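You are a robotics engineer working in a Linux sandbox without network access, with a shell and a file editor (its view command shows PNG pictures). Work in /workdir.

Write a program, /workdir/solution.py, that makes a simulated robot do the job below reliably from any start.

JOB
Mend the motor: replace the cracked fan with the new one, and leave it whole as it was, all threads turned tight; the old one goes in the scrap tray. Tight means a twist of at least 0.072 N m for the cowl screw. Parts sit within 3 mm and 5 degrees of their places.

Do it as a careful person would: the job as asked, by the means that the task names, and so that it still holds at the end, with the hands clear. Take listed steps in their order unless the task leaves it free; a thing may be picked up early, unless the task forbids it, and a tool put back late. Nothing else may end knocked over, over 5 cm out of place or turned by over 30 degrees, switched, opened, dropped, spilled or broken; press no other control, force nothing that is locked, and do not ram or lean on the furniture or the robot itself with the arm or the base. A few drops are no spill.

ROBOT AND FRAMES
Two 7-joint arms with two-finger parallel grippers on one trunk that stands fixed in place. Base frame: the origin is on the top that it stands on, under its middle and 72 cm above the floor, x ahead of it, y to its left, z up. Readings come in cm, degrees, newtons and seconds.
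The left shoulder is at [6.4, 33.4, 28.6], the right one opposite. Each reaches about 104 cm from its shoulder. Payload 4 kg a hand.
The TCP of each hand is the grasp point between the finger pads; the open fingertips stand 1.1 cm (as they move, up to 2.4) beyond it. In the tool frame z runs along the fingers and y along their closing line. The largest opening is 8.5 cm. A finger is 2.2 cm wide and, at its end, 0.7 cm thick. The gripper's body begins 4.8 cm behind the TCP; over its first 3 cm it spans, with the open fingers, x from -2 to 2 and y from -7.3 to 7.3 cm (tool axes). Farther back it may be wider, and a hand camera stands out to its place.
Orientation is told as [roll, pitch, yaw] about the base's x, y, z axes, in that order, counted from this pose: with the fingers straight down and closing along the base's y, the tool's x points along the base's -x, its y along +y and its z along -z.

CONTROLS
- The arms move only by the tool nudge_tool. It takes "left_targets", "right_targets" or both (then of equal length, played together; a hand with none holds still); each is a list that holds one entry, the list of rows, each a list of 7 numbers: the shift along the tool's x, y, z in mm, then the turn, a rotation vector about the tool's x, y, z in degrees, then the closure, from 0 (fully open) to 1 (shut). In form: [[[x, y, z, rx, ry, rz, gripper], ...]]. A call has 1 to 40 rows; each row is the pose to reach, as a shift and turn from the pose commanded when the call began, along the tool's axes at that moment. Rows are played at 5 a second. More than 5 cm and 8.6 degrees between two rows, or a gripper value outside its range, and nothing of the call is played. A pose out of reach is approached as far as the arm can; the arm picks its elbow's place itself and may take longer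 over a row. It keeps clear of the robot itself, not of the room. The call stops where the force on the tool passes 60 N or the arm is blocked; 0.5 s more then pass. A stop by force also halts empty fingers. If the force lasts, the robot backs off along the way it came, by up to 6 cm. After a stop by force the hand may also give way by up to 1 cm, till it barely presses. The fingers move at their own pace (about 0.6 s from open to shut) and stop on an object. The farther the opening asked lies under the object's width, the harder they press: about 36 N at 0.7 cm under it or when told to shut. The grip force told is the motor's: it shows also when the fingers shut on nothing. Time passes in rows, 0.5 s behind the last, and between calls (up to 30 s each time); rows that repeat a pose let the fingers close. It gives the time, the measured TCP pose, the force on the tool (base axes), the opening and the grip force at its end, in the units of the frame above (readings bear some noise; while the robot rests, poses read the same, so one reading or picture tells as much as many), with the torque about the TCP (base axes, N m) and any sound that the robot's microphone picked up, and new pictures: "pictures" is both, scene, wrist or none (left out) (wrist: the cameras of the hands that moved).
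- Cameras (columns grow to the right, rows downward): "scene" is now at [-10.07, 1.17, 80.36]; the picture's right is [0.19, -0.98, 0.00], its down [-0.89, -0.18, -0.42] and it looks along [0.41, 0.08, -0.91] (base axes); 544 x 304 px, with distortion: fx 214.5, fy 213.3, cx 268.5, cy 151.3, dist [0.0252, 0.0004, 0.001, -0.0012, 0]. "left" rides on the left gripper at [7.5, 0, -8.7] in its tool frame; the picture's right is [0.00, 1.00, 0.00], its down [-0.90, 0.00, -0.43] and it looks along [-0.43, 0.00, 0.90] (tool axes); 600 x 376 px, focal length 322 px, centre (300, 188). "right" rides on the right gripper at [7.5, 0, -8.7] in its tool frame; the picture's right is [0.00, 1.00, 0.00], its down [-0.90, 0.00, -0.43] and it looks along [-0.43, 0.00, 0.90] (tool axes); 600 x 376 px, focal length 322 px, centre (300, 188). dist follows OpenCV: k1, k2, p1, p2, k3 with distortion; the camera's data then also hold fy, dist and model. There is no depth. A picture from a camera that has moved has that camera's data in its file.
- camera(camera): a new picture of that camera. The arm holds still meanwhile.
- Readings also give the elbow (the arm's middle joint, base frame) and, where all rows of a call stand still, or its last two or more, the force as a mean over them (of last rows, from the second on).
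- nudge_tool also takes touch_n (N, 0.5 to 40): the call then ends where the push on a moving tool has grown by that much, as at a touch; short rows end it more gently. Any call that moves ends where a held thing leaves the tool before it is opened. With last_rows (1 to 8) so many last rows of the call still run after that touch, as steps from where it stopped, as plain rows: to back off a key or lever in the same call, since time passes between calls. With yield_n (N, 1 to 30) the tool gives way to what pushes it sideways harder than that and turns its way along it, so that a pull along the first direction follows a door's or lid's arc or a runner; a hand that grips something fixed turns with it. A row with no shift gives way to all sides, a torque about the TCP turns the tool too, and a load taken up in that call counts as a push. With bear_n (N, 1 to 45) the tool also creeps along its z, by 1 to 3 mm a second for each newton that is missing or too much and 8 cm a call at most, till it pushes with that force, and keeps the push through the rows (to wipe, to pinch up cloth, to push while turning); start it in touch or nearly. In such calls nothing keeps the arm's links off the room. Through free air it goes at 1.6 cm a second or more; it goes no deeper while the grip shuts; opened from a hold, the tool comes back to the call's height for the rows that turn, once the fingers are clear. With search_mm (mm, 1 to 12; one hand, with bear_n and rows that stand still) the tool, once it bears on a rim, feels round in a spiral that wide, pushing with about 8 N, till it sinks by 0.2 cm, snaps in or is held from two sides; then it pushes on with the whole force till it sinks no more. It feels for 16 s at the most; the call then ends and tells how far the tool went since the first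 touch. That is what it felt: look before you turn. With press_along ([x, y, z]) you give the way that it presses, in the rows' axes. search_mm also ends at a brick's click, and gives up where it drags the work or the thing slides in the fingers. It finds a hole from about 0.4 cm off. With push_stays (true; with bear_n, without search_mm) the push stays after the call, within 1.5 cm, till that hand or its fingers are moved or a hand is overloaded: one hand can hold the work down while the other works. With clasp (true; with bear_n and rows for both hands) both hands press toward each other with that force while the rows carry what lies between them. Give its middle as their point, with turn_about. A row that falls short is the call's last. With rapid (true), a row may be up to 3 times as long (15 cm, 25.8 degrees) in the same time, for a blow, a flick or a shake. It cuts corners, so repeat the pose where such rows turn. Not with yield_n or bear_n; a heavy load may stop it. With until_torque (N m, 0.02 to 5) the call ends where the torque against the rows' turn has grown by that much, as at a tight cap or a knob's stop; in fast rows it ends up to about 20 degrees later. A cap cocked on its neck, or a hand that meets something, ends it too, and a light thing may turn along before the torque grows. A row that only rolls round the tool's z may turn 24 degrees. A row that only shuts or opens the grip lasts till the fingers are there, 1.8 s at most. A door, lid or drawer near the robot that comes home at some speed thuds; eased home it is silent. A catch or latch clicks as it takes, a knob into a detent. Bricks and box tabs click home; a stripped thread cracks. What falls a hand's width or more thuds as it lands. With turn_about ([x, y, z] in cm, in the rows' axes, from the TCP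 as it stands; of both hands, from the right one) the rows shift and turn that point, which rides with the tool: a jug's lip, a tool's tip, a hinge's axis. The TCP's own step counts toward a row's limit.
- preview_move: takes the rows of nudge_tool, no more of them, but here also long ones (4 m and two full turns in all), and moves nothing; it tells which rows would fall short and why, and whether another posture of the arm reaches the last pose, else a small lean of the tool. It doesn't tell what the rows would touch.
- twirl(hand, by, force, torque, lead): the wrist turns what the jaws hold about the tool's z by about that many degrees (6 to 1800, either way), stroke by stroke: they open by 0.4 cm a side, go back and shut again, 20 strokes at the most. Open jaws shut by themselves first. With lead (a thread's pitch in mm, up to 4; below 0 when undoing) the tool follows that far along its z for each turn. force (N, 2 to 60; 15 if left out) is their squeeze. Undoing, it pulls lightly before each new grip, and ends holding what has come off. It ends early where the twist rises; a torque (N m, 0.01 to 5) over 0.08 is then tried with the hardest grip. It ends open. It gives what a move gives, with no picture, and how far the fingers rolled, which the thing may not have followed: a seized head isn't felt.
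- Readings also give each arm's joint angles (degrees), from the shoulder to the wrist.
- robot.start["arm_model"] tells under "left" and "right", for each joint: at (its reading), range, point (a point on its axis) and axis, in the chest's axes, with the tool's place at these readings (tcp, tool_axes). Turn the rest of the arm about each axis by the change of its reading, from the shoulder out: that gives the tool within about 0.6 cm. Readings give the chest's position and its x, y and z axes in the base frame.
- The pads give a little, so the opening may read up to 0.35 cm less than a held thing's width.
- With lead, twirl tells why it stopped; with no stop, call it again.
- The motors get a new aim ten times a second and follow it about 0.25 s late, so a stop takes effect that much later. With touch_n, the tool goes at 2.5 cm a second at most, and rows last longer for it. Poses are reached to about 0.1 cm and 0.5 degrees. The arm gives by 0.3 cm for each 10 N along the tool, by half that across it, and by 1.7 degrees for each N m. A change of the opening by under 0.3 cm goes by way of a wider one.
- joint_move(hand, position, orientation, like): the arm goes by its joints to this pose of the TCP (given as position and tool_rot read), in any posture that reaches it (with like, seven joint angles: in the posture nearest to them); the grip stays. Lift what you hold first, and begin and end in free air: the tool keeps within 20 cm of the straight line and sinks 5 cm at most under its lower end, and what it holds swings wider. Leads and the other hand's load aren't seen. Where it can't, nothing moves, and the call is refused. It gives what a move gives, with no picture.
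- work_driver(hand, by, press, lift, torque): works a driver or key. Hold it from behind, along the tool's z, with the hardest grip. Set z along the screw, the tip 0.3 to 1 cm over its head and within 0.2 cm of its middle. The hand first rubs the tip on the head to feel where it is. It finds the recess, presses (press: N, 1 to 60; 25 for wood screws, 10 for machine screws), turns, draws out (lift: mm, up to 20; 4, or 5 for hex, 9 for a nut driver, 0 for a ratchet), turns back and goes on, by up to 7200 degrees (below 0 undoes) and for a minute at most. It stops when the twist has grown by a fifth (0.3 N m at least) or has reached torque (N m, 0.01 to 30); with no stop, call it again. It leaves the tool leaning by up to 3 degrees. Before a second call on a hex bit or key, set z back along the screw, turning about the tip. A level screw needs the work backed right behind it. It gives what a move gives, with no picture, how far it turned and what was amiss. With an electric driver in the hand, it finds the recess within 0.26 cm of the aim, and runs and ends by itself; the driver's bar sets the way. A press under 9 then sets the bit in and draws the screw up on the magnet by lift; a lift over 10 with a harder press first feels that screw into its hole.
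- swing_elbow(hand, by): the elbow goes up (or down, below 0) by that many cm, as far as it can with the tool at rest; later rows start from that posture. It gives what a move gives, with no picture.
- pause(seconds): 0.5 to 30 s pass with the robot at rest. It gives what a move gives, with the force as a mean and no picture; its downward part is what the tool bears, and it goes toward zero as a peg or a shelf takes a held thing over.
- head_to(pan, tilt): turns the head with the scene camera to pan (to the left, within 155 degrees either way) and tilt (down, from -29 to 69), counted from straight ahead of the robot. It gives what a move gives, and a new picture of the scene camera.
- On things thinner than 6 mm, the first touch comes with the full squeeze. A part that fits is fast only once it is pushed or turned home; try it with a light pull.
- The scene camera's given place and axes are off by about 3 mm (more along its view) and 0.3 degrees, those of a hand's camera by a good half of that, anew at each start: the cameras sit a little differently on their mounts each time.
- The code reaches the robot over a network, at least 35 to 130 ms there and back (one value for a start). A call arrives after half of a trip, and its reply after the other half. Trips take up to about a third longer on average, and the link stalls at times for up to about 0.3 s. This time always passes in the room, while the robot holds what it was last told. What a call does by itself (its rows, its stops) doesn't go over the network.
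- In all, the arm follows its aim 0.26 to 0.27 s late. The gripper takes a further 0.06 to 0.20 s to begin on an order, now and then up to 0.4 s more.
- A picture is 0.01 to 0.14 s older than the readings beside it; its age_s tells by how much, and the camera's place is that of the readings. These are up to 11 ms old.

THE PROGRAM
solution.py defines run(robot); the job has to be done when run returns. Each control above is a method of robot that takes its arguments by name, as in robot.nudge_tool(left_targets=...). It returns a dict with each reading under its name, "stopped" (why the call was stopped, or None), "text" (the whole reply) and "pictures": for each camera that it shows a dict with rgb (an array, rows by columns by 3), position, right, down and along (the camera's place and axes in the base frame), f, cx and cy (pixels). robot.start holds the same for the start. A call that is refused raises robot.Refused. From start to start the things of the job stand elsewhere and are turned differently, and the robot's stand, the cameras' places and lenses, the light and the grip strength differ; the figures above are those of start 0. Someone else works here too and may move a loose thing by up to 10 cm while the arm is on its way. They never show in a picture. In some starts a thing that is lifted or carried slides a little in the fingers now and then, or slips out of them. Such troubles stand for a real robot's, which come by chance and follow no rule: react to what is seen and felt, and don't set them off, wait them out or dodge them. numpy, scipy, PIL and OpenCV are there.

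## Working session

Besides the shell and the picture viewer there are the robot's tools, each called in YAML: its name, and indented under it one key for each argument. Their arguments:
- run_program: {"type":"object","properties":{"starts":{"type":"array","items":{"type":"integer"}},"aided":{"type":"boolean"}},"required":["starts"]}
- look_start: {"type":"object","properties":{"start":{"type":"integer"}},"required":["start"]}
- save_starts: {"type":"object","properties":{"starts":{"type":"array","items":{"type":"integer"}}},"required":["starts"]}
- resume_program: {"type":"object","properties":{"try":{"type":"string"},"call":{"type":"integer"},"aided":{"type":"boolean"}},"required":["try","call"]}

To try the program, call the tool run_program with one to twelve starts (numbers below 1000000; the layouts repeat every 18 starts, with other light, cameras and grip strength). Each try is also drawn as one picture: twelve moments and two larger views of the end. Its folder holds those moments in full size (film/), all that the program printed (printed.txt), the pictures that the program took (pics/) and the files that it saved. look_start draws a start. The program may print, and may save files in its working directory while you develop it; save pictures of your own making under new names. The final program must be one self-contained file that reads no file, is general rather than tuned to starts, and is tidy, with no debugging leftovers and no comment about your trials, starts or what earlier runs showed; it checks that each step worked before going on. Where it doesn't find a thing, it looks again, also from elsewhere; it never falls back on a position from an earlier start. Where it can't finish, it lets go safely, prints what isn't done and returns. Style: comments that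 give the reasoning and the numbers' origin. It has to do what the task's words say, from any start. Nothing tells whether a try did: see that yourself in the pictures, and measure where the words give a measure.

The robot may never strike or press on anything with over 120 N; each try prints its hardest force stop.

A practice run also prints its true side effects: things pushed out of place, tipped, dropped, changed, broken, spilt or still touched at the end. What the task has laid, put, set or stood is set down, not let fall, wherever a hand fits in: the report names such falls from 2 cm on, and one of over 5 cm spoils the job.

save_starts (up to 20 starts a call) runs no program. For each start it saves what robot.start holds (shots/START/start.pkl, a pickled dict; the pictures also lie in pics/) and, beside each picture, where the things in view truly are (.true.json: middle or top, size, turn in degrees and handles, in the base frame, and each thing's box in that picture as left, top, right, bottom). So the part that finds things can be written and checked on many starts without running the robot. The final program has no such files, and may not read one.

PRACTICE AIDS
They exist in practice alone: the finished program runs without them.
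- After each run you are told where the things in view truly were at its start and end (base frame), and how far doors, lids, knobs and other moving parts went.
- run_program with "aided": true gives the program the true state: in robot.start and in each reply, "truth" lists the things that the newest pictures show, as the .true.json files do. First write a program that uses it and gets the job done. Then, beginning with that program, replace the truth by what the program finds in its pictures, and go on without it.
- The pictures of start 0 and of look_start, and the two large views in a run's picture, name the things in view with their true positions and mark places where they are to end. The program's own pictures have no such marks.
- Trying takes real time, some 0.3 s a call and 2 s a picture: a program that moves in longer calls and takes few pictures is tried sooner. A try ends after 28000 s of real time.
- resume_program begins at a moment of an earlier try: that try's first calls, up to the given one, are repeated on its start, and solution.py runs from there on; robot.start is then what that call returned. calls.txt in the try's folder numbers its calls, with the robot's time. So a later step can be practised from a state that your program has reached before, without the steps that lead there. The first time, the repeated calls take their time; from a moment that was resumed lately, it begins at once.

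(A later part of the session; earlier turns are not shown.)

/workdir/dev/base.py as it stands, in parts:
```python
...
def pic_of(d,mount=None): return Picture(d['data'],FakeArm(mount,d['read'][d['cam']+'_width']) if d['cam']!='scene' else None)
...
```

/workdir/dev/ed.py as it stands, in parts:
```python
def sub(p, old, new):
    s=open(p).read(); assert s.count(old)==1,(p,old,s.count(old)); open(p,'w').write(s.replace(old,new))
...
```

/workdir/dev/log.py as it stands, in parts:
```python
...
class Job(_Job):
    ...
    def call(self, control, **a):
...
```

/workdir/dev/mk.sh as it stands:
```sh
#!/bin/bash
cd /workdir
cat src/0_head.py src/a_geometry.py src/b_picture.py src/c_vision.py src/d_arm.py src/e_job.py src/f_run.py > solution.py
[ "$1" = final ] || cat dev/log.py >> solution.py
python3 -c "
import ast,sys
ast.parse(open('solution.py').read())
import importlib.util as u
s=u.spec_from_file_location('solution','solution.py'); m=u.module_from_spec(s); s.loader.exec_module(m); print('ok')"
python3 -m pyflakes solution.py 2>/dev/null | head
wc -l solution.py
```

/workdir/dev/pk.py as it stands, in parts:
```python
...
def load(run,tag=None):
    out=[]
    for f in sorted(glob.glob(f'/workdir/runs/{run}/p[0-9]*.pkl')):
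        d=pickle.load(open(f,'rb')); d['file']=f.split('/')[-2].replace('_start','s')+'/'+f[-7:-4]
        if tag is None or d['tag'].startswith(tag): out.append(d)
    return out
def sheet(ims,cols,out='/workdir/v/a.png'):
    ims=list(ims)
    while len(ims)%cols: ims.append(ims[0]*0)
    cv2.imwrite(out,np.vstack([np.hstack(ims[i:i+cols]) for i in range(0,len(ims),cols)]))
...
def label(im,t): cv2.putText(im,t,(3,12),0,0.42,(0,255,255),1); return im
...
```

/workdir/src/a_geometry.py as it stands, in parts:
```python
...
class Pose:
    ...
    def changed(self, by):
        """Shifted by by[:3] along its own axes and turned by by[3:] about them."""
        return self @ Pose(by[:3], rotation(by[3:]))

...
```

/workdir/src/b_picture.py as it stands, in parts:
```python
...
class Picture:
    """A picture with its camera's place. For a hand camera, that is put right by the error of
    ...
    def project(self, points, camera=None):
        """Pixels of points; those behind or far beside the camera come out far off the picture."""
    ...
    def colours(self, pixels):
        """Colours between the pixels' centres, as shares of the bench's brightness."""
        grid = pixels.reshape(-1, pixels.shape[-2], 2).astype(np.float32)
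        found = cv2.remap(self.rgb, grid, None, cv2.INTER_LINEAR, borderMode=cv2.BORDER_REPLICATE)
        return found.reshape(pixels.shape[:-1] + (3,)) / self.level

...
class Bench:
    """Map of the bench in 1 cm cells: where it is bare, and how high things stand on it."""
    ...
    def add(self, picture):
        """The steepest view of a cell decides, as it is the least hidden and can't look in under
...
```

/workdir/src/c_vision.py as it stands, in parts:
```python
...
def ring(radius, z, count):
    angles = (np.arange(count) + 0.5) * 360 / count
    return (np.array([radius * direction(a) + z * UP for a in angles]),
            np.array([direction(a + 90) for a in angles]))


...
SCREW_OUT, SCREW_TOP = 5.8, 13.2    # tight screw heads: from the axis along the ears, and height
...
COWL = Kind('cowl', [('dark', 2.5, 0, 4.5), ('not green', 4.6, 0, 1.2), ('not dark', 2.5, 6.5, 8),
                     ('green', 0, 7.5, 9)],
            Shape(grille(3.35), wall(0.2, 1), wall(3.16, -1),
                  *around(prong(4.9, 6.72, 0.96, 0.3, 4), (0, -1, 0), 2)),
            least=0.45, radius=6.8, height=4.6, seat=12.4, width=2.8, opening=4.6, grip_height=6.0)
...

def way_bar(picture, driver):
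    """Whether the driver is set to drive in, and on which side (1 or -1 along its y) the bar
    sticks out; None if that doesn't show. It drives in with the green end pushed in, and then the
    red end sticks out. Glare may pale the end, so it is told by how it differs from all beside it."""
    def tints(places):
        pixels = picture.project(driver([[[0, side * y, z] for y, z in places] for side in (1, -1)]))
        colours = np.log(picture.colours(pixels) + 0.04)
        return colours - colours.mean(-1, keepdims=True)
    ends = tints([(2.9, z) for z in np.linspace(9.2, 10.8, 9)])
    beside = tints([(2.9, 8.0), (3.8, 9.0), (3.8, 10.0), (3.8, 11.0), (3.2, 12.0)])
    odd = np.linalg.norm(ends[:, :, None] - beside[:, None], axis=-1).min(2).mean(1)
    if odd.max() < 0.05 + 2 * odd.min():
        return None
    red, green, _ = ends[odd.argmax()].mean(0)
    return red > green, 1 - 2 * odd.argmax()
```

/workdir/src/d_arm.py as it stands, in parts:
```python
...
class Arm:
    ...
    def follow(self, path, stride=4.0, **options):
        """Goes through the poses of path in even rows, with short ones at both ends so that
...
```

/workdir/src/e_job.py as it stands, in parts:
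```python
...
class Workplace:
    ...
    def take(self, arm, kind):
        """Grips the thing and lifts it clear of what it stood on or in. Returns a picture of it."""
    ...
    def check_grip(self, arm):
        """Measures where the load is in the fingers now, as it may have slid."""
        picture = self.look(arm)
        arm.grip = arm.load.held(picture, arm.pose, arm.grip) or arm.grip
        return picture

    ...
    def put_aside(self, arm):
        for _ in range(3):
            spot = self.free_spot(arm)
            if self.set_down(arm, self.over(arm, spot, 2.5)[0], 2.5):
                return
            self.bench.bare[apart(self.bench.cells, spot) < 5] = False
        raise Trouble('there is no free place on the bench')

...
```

```bash
cd /workdir; sed -n 331,620p src/e_job.py; cat src/f_run.py
```

```text
        reached = arm.pose @ arm.grip
        if reached.p[2] > pose.p[2] + 0.8:
            arm.rise(above, 2.0)
            return False
        self.release(arm, standing(reached.p * [1, 1, 0], reached.heading))
        return True

    def put_aside(self, arm):
        for _ in range(3):
            spot = self.free_spot(arm)
            if self.set_down(arm, self.over(arm, spot, 2.5)[0], 2.5):
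                return
            self.bench.bare[apart(self.bench.cells, spot) < 5] = False
        raise Trouble('there is no free place on the bench')

    def insert(self, arm, seat, above):
        """Lowers the load, which has been brought so many cm over its seat, till it is home. Where
        it is held up, the hand feels round for the way in, or else measures and aims anew."""
        kind = arm.load

        def short():
            return arm.pose(arm.grip.p)[2] - seat.p[2]
        for _ in range(4):
            self.aim(arm, seat, above)
            arm.feel(-UP * (above + 0.5), 4.0)
            if short() > 0.25:
                # Feeling round would sweep the cowl's loose screws over. The driver runs from a
                # push of 7 N on, its own 3 N included.
                if kind is not COWL:
                    arm.bear(3.0 if kind is DRIVER else 6.0, 5, search_mm=3)
                arm.feel(-UP * (short() + 0.5), 4.0)
            if short() <= 0.35:
                return self.release(arm, seat)
            arm.rise(above - short(), 0.5)
            self.check_grip(arm)
        raise Trouble(f"the {kind.name} doesn't go home")

    def free_spot(self, arm):
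        """A bare place near the motor where the arm is at ease, with room for the cowl (6.8 cm
        from its middle to its ears' ends) and for the hand over it."""
        bench = self.bench
        heights = bench.heights()
        room, tall = bench.room(~bench.bare | (heights > 0)), bench.room(heights > 10)
        reach = apart(bench.cells, arm.shoulder)
        score = 5 * np.minimum(room, 8.5) + 1.5 * np.minimum(tall, 11) - 0.3 * apart(bench.cells, self.motor.p)
        score -= 0.3 * np.maximum(np.abs(arm.bearing(bench.cells)) - 100, 0)
        score -= 3 * (np.maximum(25 - reach, 0) + np.maximum(reach - 62, 0))
        score -= 3 * np.maximum(19 - apart(bench.cells, self.trunk), 0)
        score -= 3 * np.maximum(22 - apart(bench.cells, self.other(arm).shoulder), 0)
        return bench.cells[np.unravel_index(score.argmax(), score.shape)]

    def after_slip(self, arm):
        """The load has left the fingers. It is looked for under the place where that was noticed."""
        kind, fallen = arm.load, arm.pose @ arm.grip
        print(f'The {kind.name} slipped out of the fingers; picking it up again.')
        self.release(arm, standing(fallen.p * [1, 1, 0], fallen.heading))
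        self.dropped.add(kind)
        self.locate(kind, arm)


# ------------------------------------------------------------------------------------- the job

class Job(Workplace):
    """The screws are only undone till they are free. They stay in the cowl's ears and travel with
    it, so they can't get lost and are back over their holes when the cowl is."""

    def survey(self):
        self.pictures = [Picture(self.robot.start['pictures']['scene'])]
        self.bench.add(self.pictures[0])
        self.pictures += self.look_round()[:2]
        self.locate(MOTOR)
        for side in (1, -1):    # the terminal box is on one of these sides
            self.bench.things[f'box {side}'] = (self.motor([0, 7 * side, 0]), 5.0, 13.0)
        driver = max((spot for picture in self.pictures for spot in spots(picture, DRIVER.looks, self.motor.p, 60)),
                     key=lambda spot: spot[0], default=(0, self.motor.p))[1]
        self.calibrate(self.hand_for(self.motor.p + UP * 17, driver + UP * 19))
        # Nothing is taken apart before all that is needed has been seen.
        views = self.pictures[-6:]
        for kind in (DRIVER, NEW_FAN, TRAY):
            pose = next(filter(None, (kind.find(picture, self.motor.p, 60) for picture in views)), None)
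            if pose:
                self.note(kind, pose)
            else:
                self.locate(kind)
        for kind in (COWL, OLD_FAN):
            self.note(kind, self.motor.shifted(UP * kind.seat))

    # The driver.

    def take_driver(self):
        screws = self.motor([[SCREW_OUT, 0, 32], [-SCREW_OUT, 0, 32]])
        arm = self.hand_for(self.where[DRIVER]([0, 0, DRIVER.grip_height]), *screws)
        picture = self.take(arm, DRIVER)
        self.find_stand(picture, self.where[DRIVER]([0, 0, STAND_TOP - DRIVER.foot]), self.where[DRIVER].heading)
        return arm, picture

    def find_stand(self, picture, near, heading):
        """The stand's hole leaves the bit only 0.15 cm of play, so it is measured whenever the
        bit hangs over it. The driver goes back turned as it was."""
        hole, share = STAND_HOLE.place(picture, [Pose(near * [1, 1, 0])], 25, (1, 1, 0, 0, 0, 0))
        self.stand = standing((hole.p if share > 0.7 else near * [1, 1, 0]) + UP * DRIVER.foot, heading)
        self.bench.things['stand'] = (self.stand.p, 6.2, STAND_TOP)

    def stow_driver(self, arm):
        # From 10 cm up the bit doesn't hide the hole.
        self.find_stand(self.bring(arm, self.stand, 10.0), self.stand.p, self.stand.heading)
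        self.insert(arm, self.stand, STAND_TOP + 0.2)
        if not DRIVER.find(self.look(arm), self.stand.p, 2):
            raise Trouble("the driver doesn't stand in its stand")

    def set_way(self, arm, picture, inward):
        """The hand that holds the driver can't reach its bar, and the other hand has no room
        there. So the bar's end is pushed against the end of a lug, which is as high as the bar
        when the bit's tip is 1.8 cm over the bench."""
        for _ in range(5):
            seen = way_bar(picture, arm.pose @ arm.grip)
            if not seen:
                arm.rise(4.0)       # for another background
                picture = self.check_grip(arm)
                continue
            drives_in, end = seen
            if drives_in == inward:
                return
            # The bar sticks out to 3.2 cm from the axis and has 1 cm to go; it starts 0.8 cm off.
            outward = [side * self.motor.R[:, 0] for side in (1, -1)]
            starts = [standing(self.motor.p + out * (LUG_END + 4.0) + UP * 1.8, angle_of(-out * end) - 90)
                      for out in outward]
            choice = self.discomfort(arm, [start @ arm.grip.inverse() for start in starts]).argmin()
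            self.bring(arm, starts[choice], 1.5)
            self.aim(arm, starts[choice], 0.0)
            arm.feel(-outward[choice] * 1.9, 9.0)
            arm.move(starts[choice].shifted(UP * 0.5) @ arm.grip.inverse())
            picture = self.check_grip(arm)
        raise Trouble("the driver's way bar doesn't go over")

    def tip_height(self, arm):
        return arm.pose(arm.grip.p)[2]

    def onto_screw(self, arm, side, top):
        """Sets the bit into the screw's recess with a push too light to start the driver. The
        bit finds the recess from 0.26 cm off."""
        pose = self.holding(arm, self.motor([side * SCREW_OUT, 0, top]), self.motor.heading + np.arange(0, 360, 30))
        self.bring(arm, pose, 3.6)
        self.aim(arm, pose, 0.6)
        arm.bear(6.0, 5)

    def off_screw(self, arm):
        arm.bear(1.0, 3)
        arm.rise(1.0, 0.25)
        arm.rise(4.0)

    def undo(self, arm, side):
        """A push of 12 N runs the driver. The screw rises by 0.4 cm and then turns on the spot."""
        start = None
        for _ in range(3):
            self.onto_screw(arm, side, SCREW_TOP)
            arm.bear(12.0, 3)
            start = min(start or np.inf, self.tip_height(arm))
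            arm.bear(12.0, 30)
            height = self.tip_height(arm)
            self.off_screw(arm)
            if height > min(start + 0.25, SCREW_TOP + 0.3):
                return
        raise Trouble("a cowl screw doesn't come undone")

    def tighten(self, arm, side):
        """Runs the screw in till the twist is 0.15 N m, twice the 0.072 asked, and stops before
        the bit cams out. Only rows that turn are watched for a twist, so they roll a little.
        A second run, which has to stop at once, and the head's height prove that it is tight."""
        for _ in range(3):
            self.onto_screw(arm, side, SCREW_TOP + 0.5)
            stops = [arm.bear(12.0, rows, 0.2, until_torque=0.15)['stopped'] for rows in (40, 20)]
            tight = 'torque' in (stops[1] or '') and self.tip_height(arm) < SCREW_TOP + 0.15
            self.off_screw(arm)
            if tight:
                return
        raise Trouble("a cowl screw doesn't get tight")

    # The steps. Each can be begun anew after a slip.

    def loosen_screws(self):
        arm, picture = self.take_driver()
        self.set_way(arm, picture, inward=False)
        for side in (1, -1):
            self.undo(arm, side)
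        self.stow_driver(arm)

    def remove_cowl(self):
        if apart(self.where[COWL].p, self.motor.p) > 14:
            return      # it has slipped onto the bench, and may as well stay there
        arm = self.hand_for(self.motor.p + UP * 17)
        self.look_down(arm, self.free_spot(arm), 26.0)
        try:
            self.take(arm, COWL)
        except Stuck:
            self.loosen_screws()
            self.take(arm, COWL)
        self.put_aside(arm)

    def scrap_old_fan(self):
        above = TRAY_HEIGHT + 1.5
        for _ in range(3):
            arm = self.hand_for(self.where[OLD_FAN]([0, 0, 4]), self.where[TRAY].p + UP * 4, fine=False)
            self.take(arm, OLD_FAN)
            for _ in range(3):
                pose, picture = self.over(arm, self.where[TRAY].p * [1, 1, 0] + UP * TRAY_FLOOR, above)
                # The tray may have been moved meanwhile. Its walls leave the fan 2.4 cm of play.
                _, share = TRAY.shape.place(picture, [self.where[TRAY]], 12, TRAY.give)
                if share > 0.4 and self.set_down(arm, pose, above):
                    break
                self.locate(TRAY, arm)
            else:
                raise Trouble("the cracked fan doesn't go into the tray")
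            if any(score > 0.3 for score, _ in spots(self.look(arm), FAN_IN_TRAY, self.where[OLD_FAN].p, 4)):
                return
        raise Trouble("the cracked fan isn't seen in the tray")

    def mount(self, kind, above):
        """Puts a part on the motor, either way round, from so many cm over its seat."""
        # The fan has more play on its shaft than the job allows, so its turn is checked closely.
        for turn in (2.5, 2.5, 3.5, 4.5):
            arm = self.hand_for(self.motor.p + UP * 17, self.where[kind]([0, 0, kind.grip_height]))
            self.take(arm, kind)
            seat = self.holding(arm, self.motor.p + UP * kind.seat, self.motor.heading + np.array([0, 180]))
            self.bring(arm, seat, above)
            self.insert(arm, seat, above)
            seen = self.sight(kind, self.look(arm), seat.p, 8)
            if seen and is_home(seen, seat, turn):
                return
            self.note(kind, seen or seat)
        raise Trouble(f"the {kind.name} doesn't sit right")

    def fit_new_fan(self):
        self.mount(NEW_FAN, 2.7)    # 0.5 cm over the shaft's end

    def refit_cowl(self):
        self.mount(COWL, 3.8)       # the screws' tips pass over the fan's hub

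    def tighten_screws(self):
        arm, picture = self.take_driver()
        self.set_way(arm, picture, inward=True)
        for side in (1, -1):
            self.tighten(arm, side)
        self.set_way(arm, self.check_grip(arm), inward=False)      # as it was found
        self.stow_driver(arm)
        seen = self.sight(COWL, self.look_down(arm, self.motor.p, 28.0), self.motor.p, 5)
        if not (seen and is_home(seen, self.motor.shifted(UP * COWL.seat))):
            raise Trouble("the cowl doesn't sit right")

    def persist(self, step):
        """Begins a step anew after each slip, and once after any other trouble."""
        second_chance = True
        for _ in range(6):
            try:
                return step()
            except Slipped as slip:
                self.after_slip(slip.arm)
            except (Trouble, self.robot.Refused) as trouble:
                if not second_chance:
                    raise
                print(f'Trying again, as {trouble}.')
                second_chance = False
                self.let_go()
        raise Trouble('the part keeps slipping out of the fingers')

    def let_go(self):
        """Puts away what a hand still holds. Failing that, it is let go where it touches down."""
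        for arm in self.arms:
            try:
                if arm.load:
                    arm.follow([arm.pose.shifted(UP * 5)], 1.0)
                    (self.stow_driver if arm.load is DRIVER else self.put_aside)(arm)
            except (Trouble, Slipped, self.robot.Refused):
                if arm.load:
                    depth, opening = arm.pose(arm.grip.p)[2], arm.load.opening
                    arm.load = None
                    arm.feel(-UP * (depth + 0.5), 4.0, 0.5)
                    arm.open_to(opening)
            arm.follow([arm.pose.shifted(UP * np.clip(35 - arm.pose.p[2], 0, 12))], 2.0)


def run(robot):
    job = Job(robot)
    steps = [('find the motor, the driver, the new fan and the tray', job.survey),
             ('undo the cowl screws', job.loosen_screws),
             ('take the cowl off', job.remove_cowl),
             ('put the cracked fan in the scrap tray', job.scrap_old_fan),
             ('fit the new fan', job.fit_new_fan),
             ('put the cowl back', job.refit_cowl),
             ('tighten the cowl screws and put the driver back', job.tighten_screws)]
    for number, (_, step) in enumerate(steps):
        try:
            job.persist(step)
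        except (Trouble, Slipped, robot.Refused) as trouble:
            print(f'Stopped: {trouble}. Not done:', '; '.join(name for name, _ in steps[number:]))
            job.let_go()
            return
    print('The motor is mended, and the cracked fan is in the scrap tray.')
```

```bash
cd /workdir; cat dev/log.py dev/ed.py dev/base.py dev/pk.py dev/odd.py dev/mkres.sh dev/res.py; cat dev/t17.py
```

```text
import pickle, traceback, time
np.set_printoptions(precision=2, suppress=True, linewidth=200)
def _f(pose): return 'None' if pose is None else '%s h%.1f l%s' % (pose.p, pose.heading, pose.lean[:2])
def _wrap(cls, name, text):
    inner = getattr(cls, name)
    def outer(self, *a, **k):
        t = time.process_time()
        r = inner(self, *a, **k)
        s = text(self, r, *a, **k)
        if s: print('    ' + s + (' (%.1fs)' % (time.process_time() - t) if time.process_time() - t > 1.5 else ''))
        return r
    setattr(cls, name, outer)
_Job = Job
class Job(_Job):
    n = 0; T = {}
    def call(self, control, **a):
        r = _Job.call(self, control, **a)
        for t in r.get('truth', []): self.T[t['name']] = t
        if control in ('camera', 'head_to'):
            cam = a.get('camera', 'scene'); self.n += 1
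            arm = {x.name: x for x in self.arms}.get(cam)
            tag = '<'.join(f.name for f in traceback.extract_stack()[::-1] if f.name not in ('call', 'look', 'outer', 'run', 'persist', '<module>', '_run') and 'solution' in f.filename)[:60]
            pickle.dump(dict(tag=tag, cam=cam, data=r['pictures'][cam], truth=r.get('truth'), T=dict(self.T), mount=None if arm is None else arm.mount,
                             read={k: v for k, v in self.readings.items() if k not in ('pictures', 'truth', 'text')},
                             where={k.name: (v.p, v.R) for k, v in self.where.items()}, load=arm and arm.load and arm.load.name,
                             grip=None if arm is None or arm.grip is None else (arm.grip.p, arm.grip.R)), open('p%03d.pkl' % self.n, 'wb'))
            print('%3d %3.0fs %s %s' % (self.n, self.readings['time_s'], cam[0], tag), *([arm.pose.p.round(1), 'q', arm.read('joint angles').round().astype(int)] if arm else []))
        if control == 'joint_move': print('    straightened', a['hand'], np.round(r[a['hand'] + '_joint angles']))
        if control == 'swing_elbow': print('    elbow up', np.round(r[a['hand'] + '_joint angles']))
        if r.get('stopped'):
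            arm = self.arms['right_targets' in a]
            print('    stop:', r['stopped'][:90], arm.pose.p, arm.read('contact_force'))
        odd = [l[:200] for l in r.get('text', '').split('\n') if any(w in l for w in ('reach', 'short', 'sound', 'heard', 'felt', 'search'))]
        if odd: print('    !!', control, odd)
        return r
_wrap(Kind, 'fitted', lambda s, r, *a: None)
_wrap(Kind, 'find', lambda s, r, p, near, within: 'find %s near %s: %s' % (s.name, np.round(near[:2], 1), _f(r)))
_wrap(Kind, 'fallen', lambda s, r, p, near, within: 'fallen %s near %s: %s' % (s.name, np.round(near[:2], 1), _f(r)))
_wrap(Shape, 'place', lambda s, r, p, poses, reach, *a: 'tray check %.2f' % r[1] if s is TRAY.shape and reach == 12 and len(poses) == 1 else None)
_wrap(Kind, 'on_motor', lambda s, r, p, m: 'on_motor %s: %s' % (s.name, _f(r and m.inverse() @ r)))
_wrap(Kind, 'held', lambda s, r, p, h, g: 'held %s: %s' % (s.name, _f(r and g.inverse() @ r)))
_wrap(Workplace, 'calibrate', lambda s, r, arm: 'calibrated %s mount %s motor %s' % (arm.name, arm.mount, _f(s.motor)))
_wrap(Workplace, 'free_spot', lambda s, r, arm: 'free spot %s' % r)
_wrap(_Job, 'find_stand', lambda s, r, *a: 'stand %s' % _f(s.motor.inverse() @ s.stand))
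_wrap(Arm, 'bear', lambda s, r, n, rows, *a, **k: 'bear %s x%d tip %s' % (n, rows, s.job.motor.inverse()(s.pose(s.grip.p))) if n > 1 else None)
_wrap(Arm, 'shut', lambda s, r: 'shut %.2f' % r)
_wb = way_bar
def way_bar(p, d):
    r = _wb(p, d); print('    way', r); return r
_persist = _Job.persist
def persist(self, step):
    print('==', step.__name__)
    try: return _persist(self, step)
    except Exception:
        print(traceback.format_exc()[-900:]); print(self.readings['text'][-700:])
        for a in self.arms: self.look(a)
        raise
    finally:
        h = self.bench.heights(); cv2.imwrite('map_%s.png' % step.__name__, np.hstack([self.bench.bare * 255, h * 9]).astype(np.uint8))
_Job.persist = persist
_run = run
def run(robot):
    import io, contextlib, sys
    buf = io.StringIO()
    class Tee:
        def write(s, x): buf.write(x); f.write(x); f.flush()
        def flush(s): pass
    with open('log.txt', 'w') as f, contextlib.redirect_stdout(Tee()):
        try: _run(robot)
        except Exception: print(traceback.format_exc()[-1200:])
    L = buf.getvalue().strip().split('\n')
    print('\n'.join([l[:200] for l in L[:-1] if any(w in l for w in ('slipped out of the fingers;', 'Stopped', 'Trying', 'DROP', 'TRUE', 'FAILED', 'TAKEN'))] + [L[-1][:200]]))
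def sub(p, old, new):
    s=open(p).read(); assert s.count(old)==1,(p,old,s.count(old)); open(p,'w').write(s.replace(old,new))
def between(p,a,b,new):
    s=open(p).read(); i=s.index(a); j=s.index(b,i); open(p,'w').write(s[:i]+new+s[j:])
A,B,C,D,E,F=('/workdir/src/%s.py'%n for n in ('a_geometry','b_picture','c_vision','d_arm','e_job','f_run'))
import sys,os,pickle,glob
sys.path.insert(0,'/workdir/dev')
from pk import *
for f in ('a_geometry','b_picture','c_vision'):
    p=f'/workdir/src/{f}.py'
    if os.path.exists(p): exec(compile(open(p).read(),p,'exec'))
np.set_printoptions(precision=3,suppress=True,linewidth=200)
RUNS=['019_start7','019_start14','019_start11']+['020_start%d'%i for i in (1,2,3,4,7,8,10,11,12)]
class FakeArm:
    def __init__(s,mount=None,width=8.5): s.mount=np.zeros(6) if mount is None else mount; s.width=width
    def read(s,k): return s.width
def pic_of(d,mount=None): return Picture(d['data'],FakeArm(mount,d['read'][d['cam']+'_width']) if d['cam']!='scene' else None)
def tool(d,cam=None):
    cam=cam or d['cam']; r=d['read']
    return Pose(r[cam+'_position'],Rotation.from_euler('xyz',r[cam+'_tool_rot'],degrees=True).as_matrix()@np.diag([-1.,1,-1]))
def zoom(d,x,y,w,h,s,pts=None,g=0.75,interp=cv2.INTER_CUBIC):
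    im=bgr(d,g); M=np.array([[s,0,-(x-w/2)*s],[0,s,-(y-h/2)*s]],float)
    out=cv2.warpAffine(im,M,(int(w*s),int(h*s)),flags=interp)
    for col,P in (pts or []):
        for p in np.reshape(P,(-1,2)):
            q=M@np.r_[p,1]
            if abs(q).max()<1e4: cv2.circle(out,(int(q[0]*16),int(q[1]*16)),16,col,-1,cv2.LINE_AA,4)
    return label(out,d['file']+' '+d['tag'])
def sample_(img,px):
    sh=px.shape[:-1]; m=px.reshape(-1,1,2).astype(np.float32)
    out=np.concatenate([cv2.remap(img,m[i:i+30000],None,cv2.INTER_LINEAR,borderMode=cv2.BORDER_REPLICATE) for i in range(0,len(m),30000)])
    return out.reshape(sh+img.shape[2:])
CAL=pickle.load(open('/workdir/dev/cal.pkl','rb'))
def rect(pic,pose,z,half,n=600,plane='z'):
    a=np.linspace(-half,half,n); X,Y=np.meshgrid(a,-a)
    P=np.stack([X,Y,0*X+z],-1) if plane=='z' else np.stack([0*X+z[0],X,Y+z[1]],-1)
    return sample_(pic.rgb,pic.project(pose(P)))
def show(im,half,t='',g=0.6):
    im=np.ascontiguousarray((255*(np.clip(im,0,255)[:,:,::-1]/255)**g).astype(np.uint8)); n=len(im)
    for k in range(-int(half),int(half)+1):
        c=int(round((k+half)/(2*half)*(n-1))); cv2.line(im,(c,n//2-4),(c,n//2+4),(0,0,255),1); cv2.line(im,(n//2-4,c),(n//2+4,c),(0,0,255),1)
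    return label(im,t)
import pickle,glob,sys,cv2,numpy as np
def load(run,tag=None):
    out=[]
    for f in sorted(glob.glob(f'/workdir/runs/{run}/p[0-9]*.pkl')):
        d=pickle.load(open(f,'rb')); d['file']=f.split('/')[-2].replace('_start','s')+'/'+f[-7:-4]
        if tag is None or d['tag'].startswith(tag): out.append(d)
    return out
def sheet(ims,cols,out='/workdir/v/a.png'):
    ims=list(ims)
    while len(ims)%cols: ims.append(ims[0]*0)
    cv2.imwrite(out,np.vstack([np.hstack(ims[i:i+cols]) for i in range(0,len(ims),cols)]))
def bgr(d,g=0.75): return np.ascontiguousarray((255*(d['data']['rgb'][:,:,::-1]/255.)**g).astype(np.uint8))
def label(im,t): cv2.putText(im,t,(3,12),0,0.42,(0,255,255),1); return im
if __name__=='__main__':
    ds=load(sys.argv[1]); sc=float(sys.argv[2]); cols=int(sys.argv[3])
    if len(sys.argv)>4:
        ids=[int(x) for x in sys.argv[4].split(',')]; ds=[d for d in ds if int(d['file'][-3:]) in ids]
    sheet([label(cv2.resize(bgr(d),(int(600*sc),int(376*sc)),interpolation=cv2.INTER_AREA),d['file'][-3:]+' '+d['tag']) for d in ds],cols)
import sys,re,glob
for f in sorted(glob.glob(f'/workdir/runs/{sys.argv[1]}_start*/log.txt'),key=lambda f:int(re.findall(r'start(\d+)',f)[0])):
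    out=[]; last=''; step=''; n=0
    for l in open(f):
        l=l.rstrip()
        if l.startswith('=='): step=l[3:9]
        m=re.match(r' *(\d+) +(\d+)s (\w) (\S*)',l)
        if m and not l.startswith('    '): last=m.group(1)+m.group(3); 
        m=re.match(r'    held (.*): \[(.*?)\] h(\S+) l\[(.*?)\]',l)
        if m:
            p=[float(x) for x in m.group(2).split()]; a=[float(x) for x in m.group(4).split()]+[float(m.group(3))]
            if max(map(abs,p))>0.3 or max(map(abs,a))>2.5: out.append(f'{last} held {m.group(1)} {p} {a}')
        elif 'None' in l and (step!='survey' or 'motor' in l): out.append(last+' '+l.strip()[:50])
        elif 'swing_elbow' in l: pass
        elif 'slipped' in l or 'Stopped' in l or 'Trying' in l: out.append(last+' '+l[:70])
        elif '!!' in l and 'click' not in l: out.append(last+' '+l.strip()[3:190])
        elif 'stop:' in l and 'as much as was asked' not in l and 'torque grew' not in l: out.append(last+' '+l.strip()[:150])
        elif 'straightened' in l: out.append(last+' str')
        elif re.match(r'    bear (3|6).0 x5',l):
            t=[float(x) for x in l.split('[')[1].split(']')[0].split()]; n+=1
            if abs(abs(t[0])-5.8)>0.22 or abs(t[1])>0.22 or n>4: out.append(last+' '+l.strip())
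        elif 'on_motor' in l:
            m=re.search(r'\[(.*?)\] h(\S+) l\[(.*?)\]',l); p=[float(x) for x in m.group(1).split()]
            if abs((float(m.group(2))+90)%180-90)>2 or max(map(abs,p[:2]))>0.2: out.append(last+' '+l.strip())
    print(f.split('/')[-2][4:],'|',' | '.join(out))
#!/bin/bash
# mkres.sh RUN PICTURE snippet.py
cd /workdir; dev/mk.sh >/dev/null; cat dev/res.py >> solution.py
echo "FOLDER, NUMBER = '/workdir/runs/$1', $2" >> solution.py; cat $3 >> solution.py
python3 -c "import ast; ast.parse(open('solution.py').read())"
grep -E "camera|head_to" runs/$1/calls.txt | sed -n "$2p"


def restore(robot, folder, n):
    job = Job(robot); job.n = 100
    kinds = {k.name: k for k in (MOTOR, COWL, NEW_FAN, OLD_FAN, DRIVER, TRAY)}
    arms = {a.name: a for a in job.arms}
    class A:
        def __init__(s, d): s.d = d; s.mount = d['mount']
        def read(s, k): return s.d['read'][s.d['cam'] + '_' + k]
    for i in range(1, n + 1):
        d = pickle.load(open('%s/p%03d.pkl' % (folder, i), 'rb'))
        if not d['load']: job.bench.add(Picture(d['data'], None if d['cam'] == 'scene' else A(d)))
        if d['cam'] != 'scene' and np.any(d['mount']): arms[d['cam']].mount = d['mount']; arms[d['cam']].calibrated = True
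    for name, (p, R) in d['where'].items():
        if name in kinds: job.note(kinds[name], Pose(p, R))
    for side in (1, -1): job.bench.things[f'box {side}'] = (job.motor([0, 7 * side, 0]), 5.0, 13.0)
    arm = arms[d['cam']]
    job.stand = standing(job.where[DRIVER].p * [1, 1, 0] + UP * 0.8, job.where[DRIVER].heading)
    job.bench.things['stand'] = (job.stand.p, 6.2, STAND_TOP)
    for a in job.arms: a.closure = 1 - a.read('width') / WIDEST if a.read('width') < 8.4 else 0.0
    if d['load']:
        arm.load, arm.grip, arm.closure = kinds[d['load']], Pose(*d['grip']), 1.0
        job.bench.things.pop(d['load'], None)
        job.check_grip(arm)
    return job, arm
def truth(job, arm, *names):
    r = job.call('camera', camera=arm.name)
    for t in r.get('truth', []):
        if any(n in t['name'] for n in names): print('      T', t['name'], job.motor.inverse()(t['centre']), 'yaw', t['yaw'], 'tilt', t.get('tilt'))
def _run(robot):
    job, arm = restore(robot, FOLDER, NUMBER)
    snippet(job, arm)
from base import *
rows=pickle.load(open('/workdir/dev/heads.pkl','rb'))
for r in rows:
    r['pic']=Picture(r['data'],FakeArm(r['mount'],r['width'])); r['want']=Pose(*r['cowl'])@Pose([r['side']*5.8,0,r['top']])
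def m_edge(rad):
    H=Shape(edge(ring(rad,0,24),GREY))
    return lambda r:H.place(r['pic'],[r['want']],3,(0.15,0.15,0,0,0,0))[1]
def m_ratio(a,b,q,sh=0.2):
    def f(r):
        s=np.arange(-sh,sh+.01,0.05); S=np.stack(np.meshgrid(s,s,[0]),-1).reshape(-1,1,3)
        I=[r['pic'].colours(r['pic'].project(r['want'](S+ring(x,0,24)[0]))).mean(-1) for x in (a,b)]
        return np.quantile(np.log((I[0]+.02)/(I[1]+.02)),q,axis=1).max()
    return f
for name,m in [('e.38',m_edge(.38)),('e.40',m_edge(.40))]+[('r%s %s %s'%(a,b,q),m_ratio(a,b,q)) for a in (0.3,) for b in (0.52,0.62) for q in (0.2,0.3,0.4)]:
    v=np.array([m(r) for r in rows]); s=name
    for k in ('held','motor','bench'):
        up=np.sort([x for x,r in zip(v,rows) if r['k']==k and r['tilt']<12]); bad=[x for x,r in zip(v,rows) if r['k']==k and r['tilt']>=12]
        s+=' | %s %s bad %.2f'%(k,up[[0,1,3,10]].round(2),max(bad))
    print(s)
```

```bash
cd /workdir; cat dev/t16.py; python3 - <<'E'
import pickle
rows=pickle.load(open('/workdir/dev/heads.pkl','rb'))
print(rows[0].keys())
for r in rows:
    if r['tilt']>=12: print({k:v for k,v in r.items() if k not in('data','mount','cowl')})
E
cat dev/s3.py; ls runs | tail -45
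```

```text
from base import *
HEAD=Shape(edge(ring(0.44,0,24),GREY))
rows=[]; crops=[]
for r in sorted(glob.glob('/workdir/runs/02[124]_start*'))+['/workdir/runs/026_start26']:
    for d in load(r.split('/')[-1]):
        if d['cam']=='scene' or not d['truth']: continue
        S=[t for t in d['truth'] if t['name']=='cowl screw']
        pic=None
        if d['load']=='cowl':
            pic=pic_of(d,d['mount']); g=COWL.held(pic,tool(d),Pose(*d['grip']))
            if g is None: continue
            cowl=tool(d)@g; top=0.75; k='held'
        elif d['tag'].startswith('mount<refit'):
            pic=pic_of(d,d['mount']); cowl=COWL.on_motor(pic,Pose(*d['where']['motor'])); top=1.3; k='motor'
        elif d['tag'].startswith('approach<take<mount<refit'):
            pic=pic_of(d,d['mount']); cowl=COWL.find(pic,d['where']['cowl'][0],3); top=1.4; k='bench'
        if pic is None or cowl is None: continue
        for side in (1,-1):
            p=cowl([side*5.8,0,top]); t=[t for t in S if np.linalg.norm(np.array(t['centre'])-p)<2]
            rows.append(dict(k=k,file=d['file'],tilt=t[0].get('tilt') if t else None,cowl=(cowl.p,cowl.R),side=side,top=top,data=d['data'],mount=d['mount'],width=d['read'][d['cam']+'_width']))
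pickle.dump(rows,open('/workdir/dev/heads.pkl','wb')); print(len(rows))
dict_keys(['k', 'file', 'tilt', 'cowl', 'side', 'top', 'data', 'mount', 'width'])
{'k': 'held', 'file': '022s10/031', 'tilt': 44, 'side': -1, 'top': 0.75, 'width': 2.82}
{'k': 'bench', 'file': '022s6/030', 'tilt': 51, 'side': 1, 'top': 1.4, 'width': 4.55}
{'k': 'bench', 'file': '022s7/030', 'tilt': 44, 'side': -1, 'top': 1.4, 'width': 4.64}
{'k': 'held', 'file': '022s7/031', 'tilt': 44, 'side': -1, 'top': 0.75, 'width': 2.79}
{'k': 'bench', 'file': '022s8/031', 'tilt': 52, 'side': -1, 'top': 1.4, 'width': 4.65}
{'k': 'motor', 'file': '024s16/033', 'tilt': 59, 'side': -1, 'top': 1.3, 'width': 4.66}
{'k': 'bench', 'file': '024s25/032', 'tilt': 52, 'side': -1, 'top': 1.4, 'width': 4.58}
{'k': 'bench', 'file': '024s26/031', 'tilt': 51, 'side': -1, 'top': 1.4, 'width': 4.62}
def tr(job, kind):
    t = job.T.get({'cowl': 'fan cowl'}.get(kind.name, kind.name)); w = job.where[kind]
    print('  TRUE', t and t['centre'], 'tilt', t and t.get('tilt'), '| est', w([0, 0, kind.height / 2]).round(1), 'tilt %.0f' % w.tilt)
def drop_at(job, arm, p):
    kind = arm.load
    hand = job.easiest(arm, p + UP * kind.grip_height); arm.travel(hand)
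    print('DROP from', arm.pose(arm.grip.p).round(1))
    arm.closure = 1 - (kind.width + 0.8) / WIDEST; arm.load = None; arm.nudge([np.zeros(6)] * 4); arm.load = kind
    job.after_slip(arm); tr(job, kind)
    job.take(arm, kind); print('TAKEN')
def series(job, arm, sites):
    for p in sites:
        try: drop_at(job, arm, p)
        except Exception as e:
            print('FAILED', repr(e)); print('TRUE', job.T.get('cracked fan')); return
def snippet(job, arm):
    tray, m = job.where[TRAY], job.motor
    series(job, arm, [tray([9.5, 0, 6.5]), tray([0, -8.5, 6.5]), tray([6, 2, 6.5]), m([0, 0, 3]) - 11 * m.R[:, 0] * np.sign(m.R[0, 0]) * -1, m([7.5, 3, 19]), m([0, 4, 19]), m([0, -5, 19])])
020_start7
020_start8
021_start0
021_start1
021_start4
022_start10
022_start11
022_start12
022_start13
022_start14
022_start2
022_start3
022_start5
022_start6
022_start7
022_start8
022_start9
023_start3
024_start15
024_start16
024_start17
024_start19
024_start20
024_start21
024_start22
024_start25
024_start26
024_start28
024_start29
024_start30
025_start26
026_start26
027_start31
027_start32
027_start33
027_start34
027_start35
027_start37
027_start38
027_start39
027_start40
027_start41
027_start42
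027_start43
028_start33
```

```bash
cd /workdir; cat > dev/p.py <<'E'
from ed import *
sub(C,'''def way_bar(picture, driver):''','''def screws_stand(picture, cowl, hanging_free):
    """Whether both loose screws are upright in the cowl's ears. Their heads (0.45 cm in radius)
    are then brighter than the ear all round, within the 0.2 cm that the holes give them. Hanging,
    a head's top is 0.75 cm over the cowl's foot and it is 1.7 times as bright or more; standing on
    the thread it is 1.3 cm over it, and 1.6 times as bright. A screw that leans shows under 1.35."""
    steps = np.arange(-0.2, 0.21, 0.05)
    shifts = np.stack(np.meshgrid(steps, steps, [0.75 if hanging_free else 1.3]), -1).reshape(-1, 1, 3)

    def brightness(side, radius):
        points = cowl(shifts + [side * SCREW_OUT, 0, 0] + ring(radius, 0, 24)[0])
        return picture.colours(picture.project(points)).mean(-1) + 0.02
    ratios = [np.quantile(brightness(side, 0.3) / brightness(side, 0.52), 0.2, axis=1).max() for side in (1, -1)]
    return min(ratios) > (1.5 if hanging_free else 1.25)


def way_bar(picture, driver):''')
E
python3 dev/p.py
cat > dev/s4.py <<'E'
def scr(job, arm):
    r = job.call('camera', camera=arm.name)
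    pic = Picture(r['pictures'][arm.name], arm)
    print('  TRUE tilts', [t.get('tilt') for t in r.get('truth', []) if 'screw' in t['name'] and 'cowl' in t['name']], 'stand', screws_stand(pic, arm.pose @ arm.grip, True))
def snippet(job, arm):
    scr(job, arm)
    job.call('pause', seconds=2); scr(job, arm)
    for k in range(3):
        here = arm.pose
        arm.follow([here.changed([0, 0, 0, a, b, 0]) for a, b in ((12, 0), (0, 12), (-12, 0), (0, -12), (0, 0))])
        job.check_grip(arm); scr(job, arm)
E
dev/mkres.sh 022_start10 31 dev/s4.py; grep -nE "camera|head_to" runs/022_start7/calls.txt | sed -n 31p; head -3 runs/022_start10/calls.txt
```

```text
149 276.9 s camera
151:151 286.0 s camera
1 2.2 s head_to
2 4.8 s head_to
3 6.5 s head_to
```

resume_program:
  try: "022_start10"
  call: 149
  aided: true

```text
start 10: the program ran to its end; ended at 291 s after 13 calls; force stops 0; side effects: ret cowl is still touched; picture: runs/029_start10/film.png
truly, at the start (base frame, cm): new fan middle [35.7, -12.7, 1.1], turned 56.0 degrees; fan cowl middle [19.8, 5.7, 14.7], turned 135.0 degrees; cowl screw middle [23.9, 1.6, 12.5], turned 135.0 degrees; cracked fan middle [19.8, 5.7, 14.0], turned 135.0 degrees; scrap tray top [28.6, -27.7, 0.4], turned 41.0 degrees; scrap tray middle [28.6, -27.7, 2.0], turned 131.0 degrees
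truly, at the end (base frame, cm): new fan middle [19.8, 5.6, 14.0], turned 135.0 degrees; fan cowl middle [20.1, -13.8, 7.4], turned -165.0 degrees; cowl screw middle [25.8, -12.2, 5.2], turned -3.0 degrees; cowl screw middle [14.5, -15.2, 5.2], turned -40.0 degrees; cracked fan middle [28.6, -27.6, 1.5], turned 136.0 degrees; scrap tray top [28.6, -27.7, 0.4], turned 41.0 degrees; scrap tray middle [28.6, -27.7, 2.0], turned 131.0 degrees; leaflet middle [-18.1, -10.0, 13.3], turned 131.0 degrees; electric cross screwdriver middle [-4.5, 19.8, 15.9], turned 135.0 degrees; yellow cowls bin middle [31.1, -70.7, 4.5], turned 137.0 degrees
  TRUE tilts [0, 0] stand True
  TRUE tilts [0, 0] stand True
  TRUE tilts [0, 0] stand True
  TRUE tilts [0, 0] stand True
  TRUE tilts [0, 0] stand True
```

```bash
cd /workdir; cat > dev/s4.py <<'E'
def scr(job, arm, tag, pic=None):
    r = job.call('camera', camera=arm.name)
    pic = Picture(r['pictures'][arm.name], arm)
    t = [t.get('tilt') for t in r.get('truth', []) if 'screw' in t['name'] and 'cowl' in t['name']]
    ok = screws_stand(pic, arm.pose @ arm.grip, True)
    print('  TRUE' if max(t + [0]) > 10 or not ok or len(t) < 2 else '  true', tag, t, 'stand', ok)
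    return ok
def snippet(job, arm):
    for i in range(30):
        job.put_aside(arm)
        job.take(arm, COWL)
        for k in range(3):
            if scr(job, arm, (i, k)): break
            here = arm.pose
            arm.follow([here.changed([0, 0, 0, a, b, 0]) for a, b in ((12, 0), (0, 12), (-12, 0), (0, -12), (0, 0))])
            job.check_grip(arm)
E
dev/mkres.sh 022_start10 31 dev/s4.py
```

```text
149 276.9 s camera
```

resume_program:
  try: "022_start10"
  call: 149
  aided: true

```text
start 10: the program ran to its end; ended at 469 s after 151 calls; force stops 0; side effects: ret cowl is still touched; picture: runs/030_start10/film.png
truly, at the start (base frame, cm): new fan middle [35.7, -12.7, 1.1], turned 56.0 degrees; fan cowl middle [19.8, 5.7, 14.7], turned 135.0 degrees; cowl screw middle [23.9, 1.6, 12.5], turned 135.0 degrees; cracked fan middle [19.8, 5.7, 14.0], turned 135.0 degrees; scrap tray top [28.6, -27.7, 0.4], turned 41.0 degrees; scrap tray middle [28.6, -27.7, 2.0], turned 131.0 degrees
truly, at the end (base frame, cm): new fan middle [19.8, 5.6, 14.0], turned 135.0 degrees; fan cowl middle [34.6, -17.0, 4.4], turned -152.0 degrees; cowl screw middle [38.9, -14.7, 0.6], turned -1.0 degrees; cowl screw middle [29.3, -20.2, 4.3], turned -61.0 degrees; cracked fan middle [28.4, -27.8, 1.5], turned 136.0 degrees; scrap tray top [28.4, -27.8, 0.4], turned 41.0 degrees; scrap tray middle [28.4, -27.8, 2.0], turned 131.0 degrees; yellow cowls bin middle [31.1, -70.7, 4.5], turned 137.0 degrees
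  TRUE (3, 0) [46, 45] stand False
<run_path>.Slipped: the cowl slipped out of the fingers
```

```bash
cd /workdir; tail -45 runs/030_start10/log.txt; ls runs/030_start10; python3 dev/pk.py 030_start10 0.7 3 113,114,115,116,117,118
```

```text
126 433s l check_grip<take<snippet [ 39.1 -17.8  11.1] q [61 50 10 66 -8 65  8]
    held cowl: [-0.03  0.01  0.02] h-0.3 l[ 0.32 -0.54]
127 433s l scr<snippet [ 39.1 -17.8  11.1] q [61 50 10 66 -8 65  8]
  true (5, 0) [0, 0] stand True
    free spot [43. -6.  0.]
128 436s l check_grip<bring<over<put_aside<snippet [42.9 -5.9  8.4] q [ 54  44  13  86 -12  52   8]
    held cowl: [-0.02 -0.02  0.04] h0.3 l[0.39 0.31] (1.7s)
    stop: stopped in row 9 (left hand): the force on the tool changed by as much as was asked; the c [43.   -5.93  6.  ] [0.6 0.3 0.1]
129 446s l approach<grip<take<snippet [43.1 -5.9 10.9] q [ 54  42  13  84 -10  55   7]
    find cowl near [43. -6.]: [43.05 -5.93  0.  ] h45.0 l[0. 0.]
    shut 2.78
130 459s l check_grip<take<snippet [43.  -5.8 10.8] q [54 42 12 84 -9 55  6]
    held cowl: [ 0.01 -0.05  0.08] h-0.2 l[-0.19 -0.43]
131 459s l scr<snippet [43.  -5.8 10.8] q [54 42 12 84 -9 55  6]
  true (6, 0) [0, 0] stand True
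    free spot [ 34. -17.   0.]
132 462s l check_grip<bring<over<put_aside<snippet [ 34.3 -16.9   9.4] q [64 47  8 76 -8 58  5]
    held cowl: [-0.19  0.06  0.04] h-0.5 l[2.35 2.64]
    stop: stopped in row 2 (left hand): the force on the tool changed by as much as was asked; the c [ 34.04 -16.95   9.31] [-1.4  0.5  9.7]
Traceback (most recent call last):
  File "solution.py", line 1493, in run
    try: _run(robot)
         ~~~~^^^^^^^
  File "solution.py", line 1528, in _run
    snippet(job, arm)
    ~~~~~~~^^^^^^^^^^
  File "solution.py", line 1539, in snippet
    job.put_aside(arm)
    ~~~~~~~~~~~~~^^^^^
  File "solution.py", line 1135, in put_aside
    if self.set_down(arm, self.over(arm, spot, 2.5)[0], 2.5):
       ~~~~~~~~~~~~~^^^^^^^^^^^^^^^^^^^^^^^^^^^^^^^^^^^^^^^^
  File "solution.py", line 1123, in set_down
    if not arm.feel(-UP * (above - 1.0), 4.0, 0.5):
           ~~~~~~~~^^^^^^^^^^^^^^^^^^^^^^^^^^^^^^^
  File "solution.py", line 702, in feel
    return bool(self.follow([self.pose.shifted(shift)], stride, touch_n=newtons))
                ~~~~~~~~~~~^^^^^^^^^^^^^^^^^^^^^^^^^^^^^^^^^^^^^^^^^^^^^^^^^^^^^
  File "solution.py", line 665, in follow
    stopped = self.nudge(self.rows_to([poses[i] for i in part]), **options)['stopped']
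              ~~~~~~~~~~^^^^^^^^^^^^^^^^^^^^^^^^^^^^^^^^^^^^^^^^^^^^^^^^^^^
  File "solution.py", line 640, in nudge
    raise Slipped(self)
<run_path>.Slipped: the cowl slipped out of the fingers

calls.txt
film
film.png
log.txt
p101.pkl
p102.pkl
p103.pkl
p104.pkl
p105.pkl
p106.pkl
p107.pkl
p108.pkl
p109.pkl
p110.pkl
p111.pkl
p112.pkl
p113.pkl
p114.pkl
p115.pkl
p116.pkl
p117.pkl
p118.pkl
p119.pkl
p120.pkl
p121.pkl
p122.pkl
p123.pkl
p124.pkl
p125.pkl
p126.pkl
p127.pkl
p128.pkl
p129.pkl
p130.pkl
p131.pkl
p132.pkl
pics
printed.txt
solution.py
```

View /workdir/v/a.png

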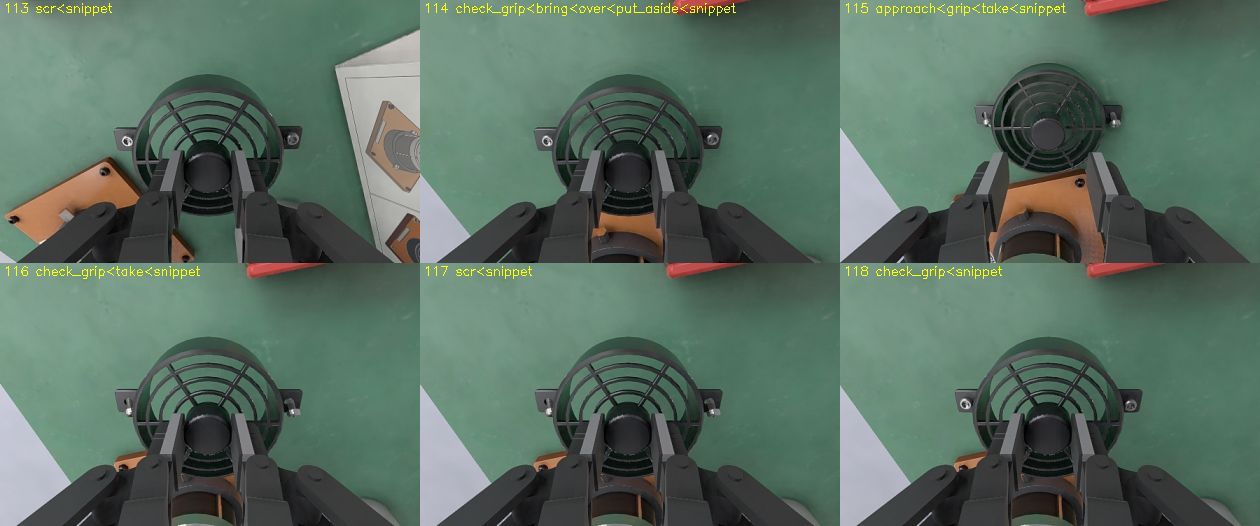

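```bash
cd /workdir; cat > dev/t18.py <<'E'
from base import *
b=Bench(); ims=[]
ds=load('022_start10')[:31]+load('030_start10')
for d in ds:
    if not d['load']: b.add(pic_of(d,d['mount']))
    if d['file'][-3:] in ('031','115','129'):
        im=np.dstack([b.bare*120,b.bare*200,b.red*255]).astype(np.uint8)
        im=cv2.resize(im[::-1,::-1],None,fx=2,fy=2,interpolation=cv2.INTER_NEAREST); ims.append(label(im,d['file']))
sheet(ims,3,'/workdir/v/b.png')
E
cd dev; python3 t18.py; cd ..; python3 dev/pk.py 030_start10 0.7 3 128,129,132
```

```text
(no output)
```

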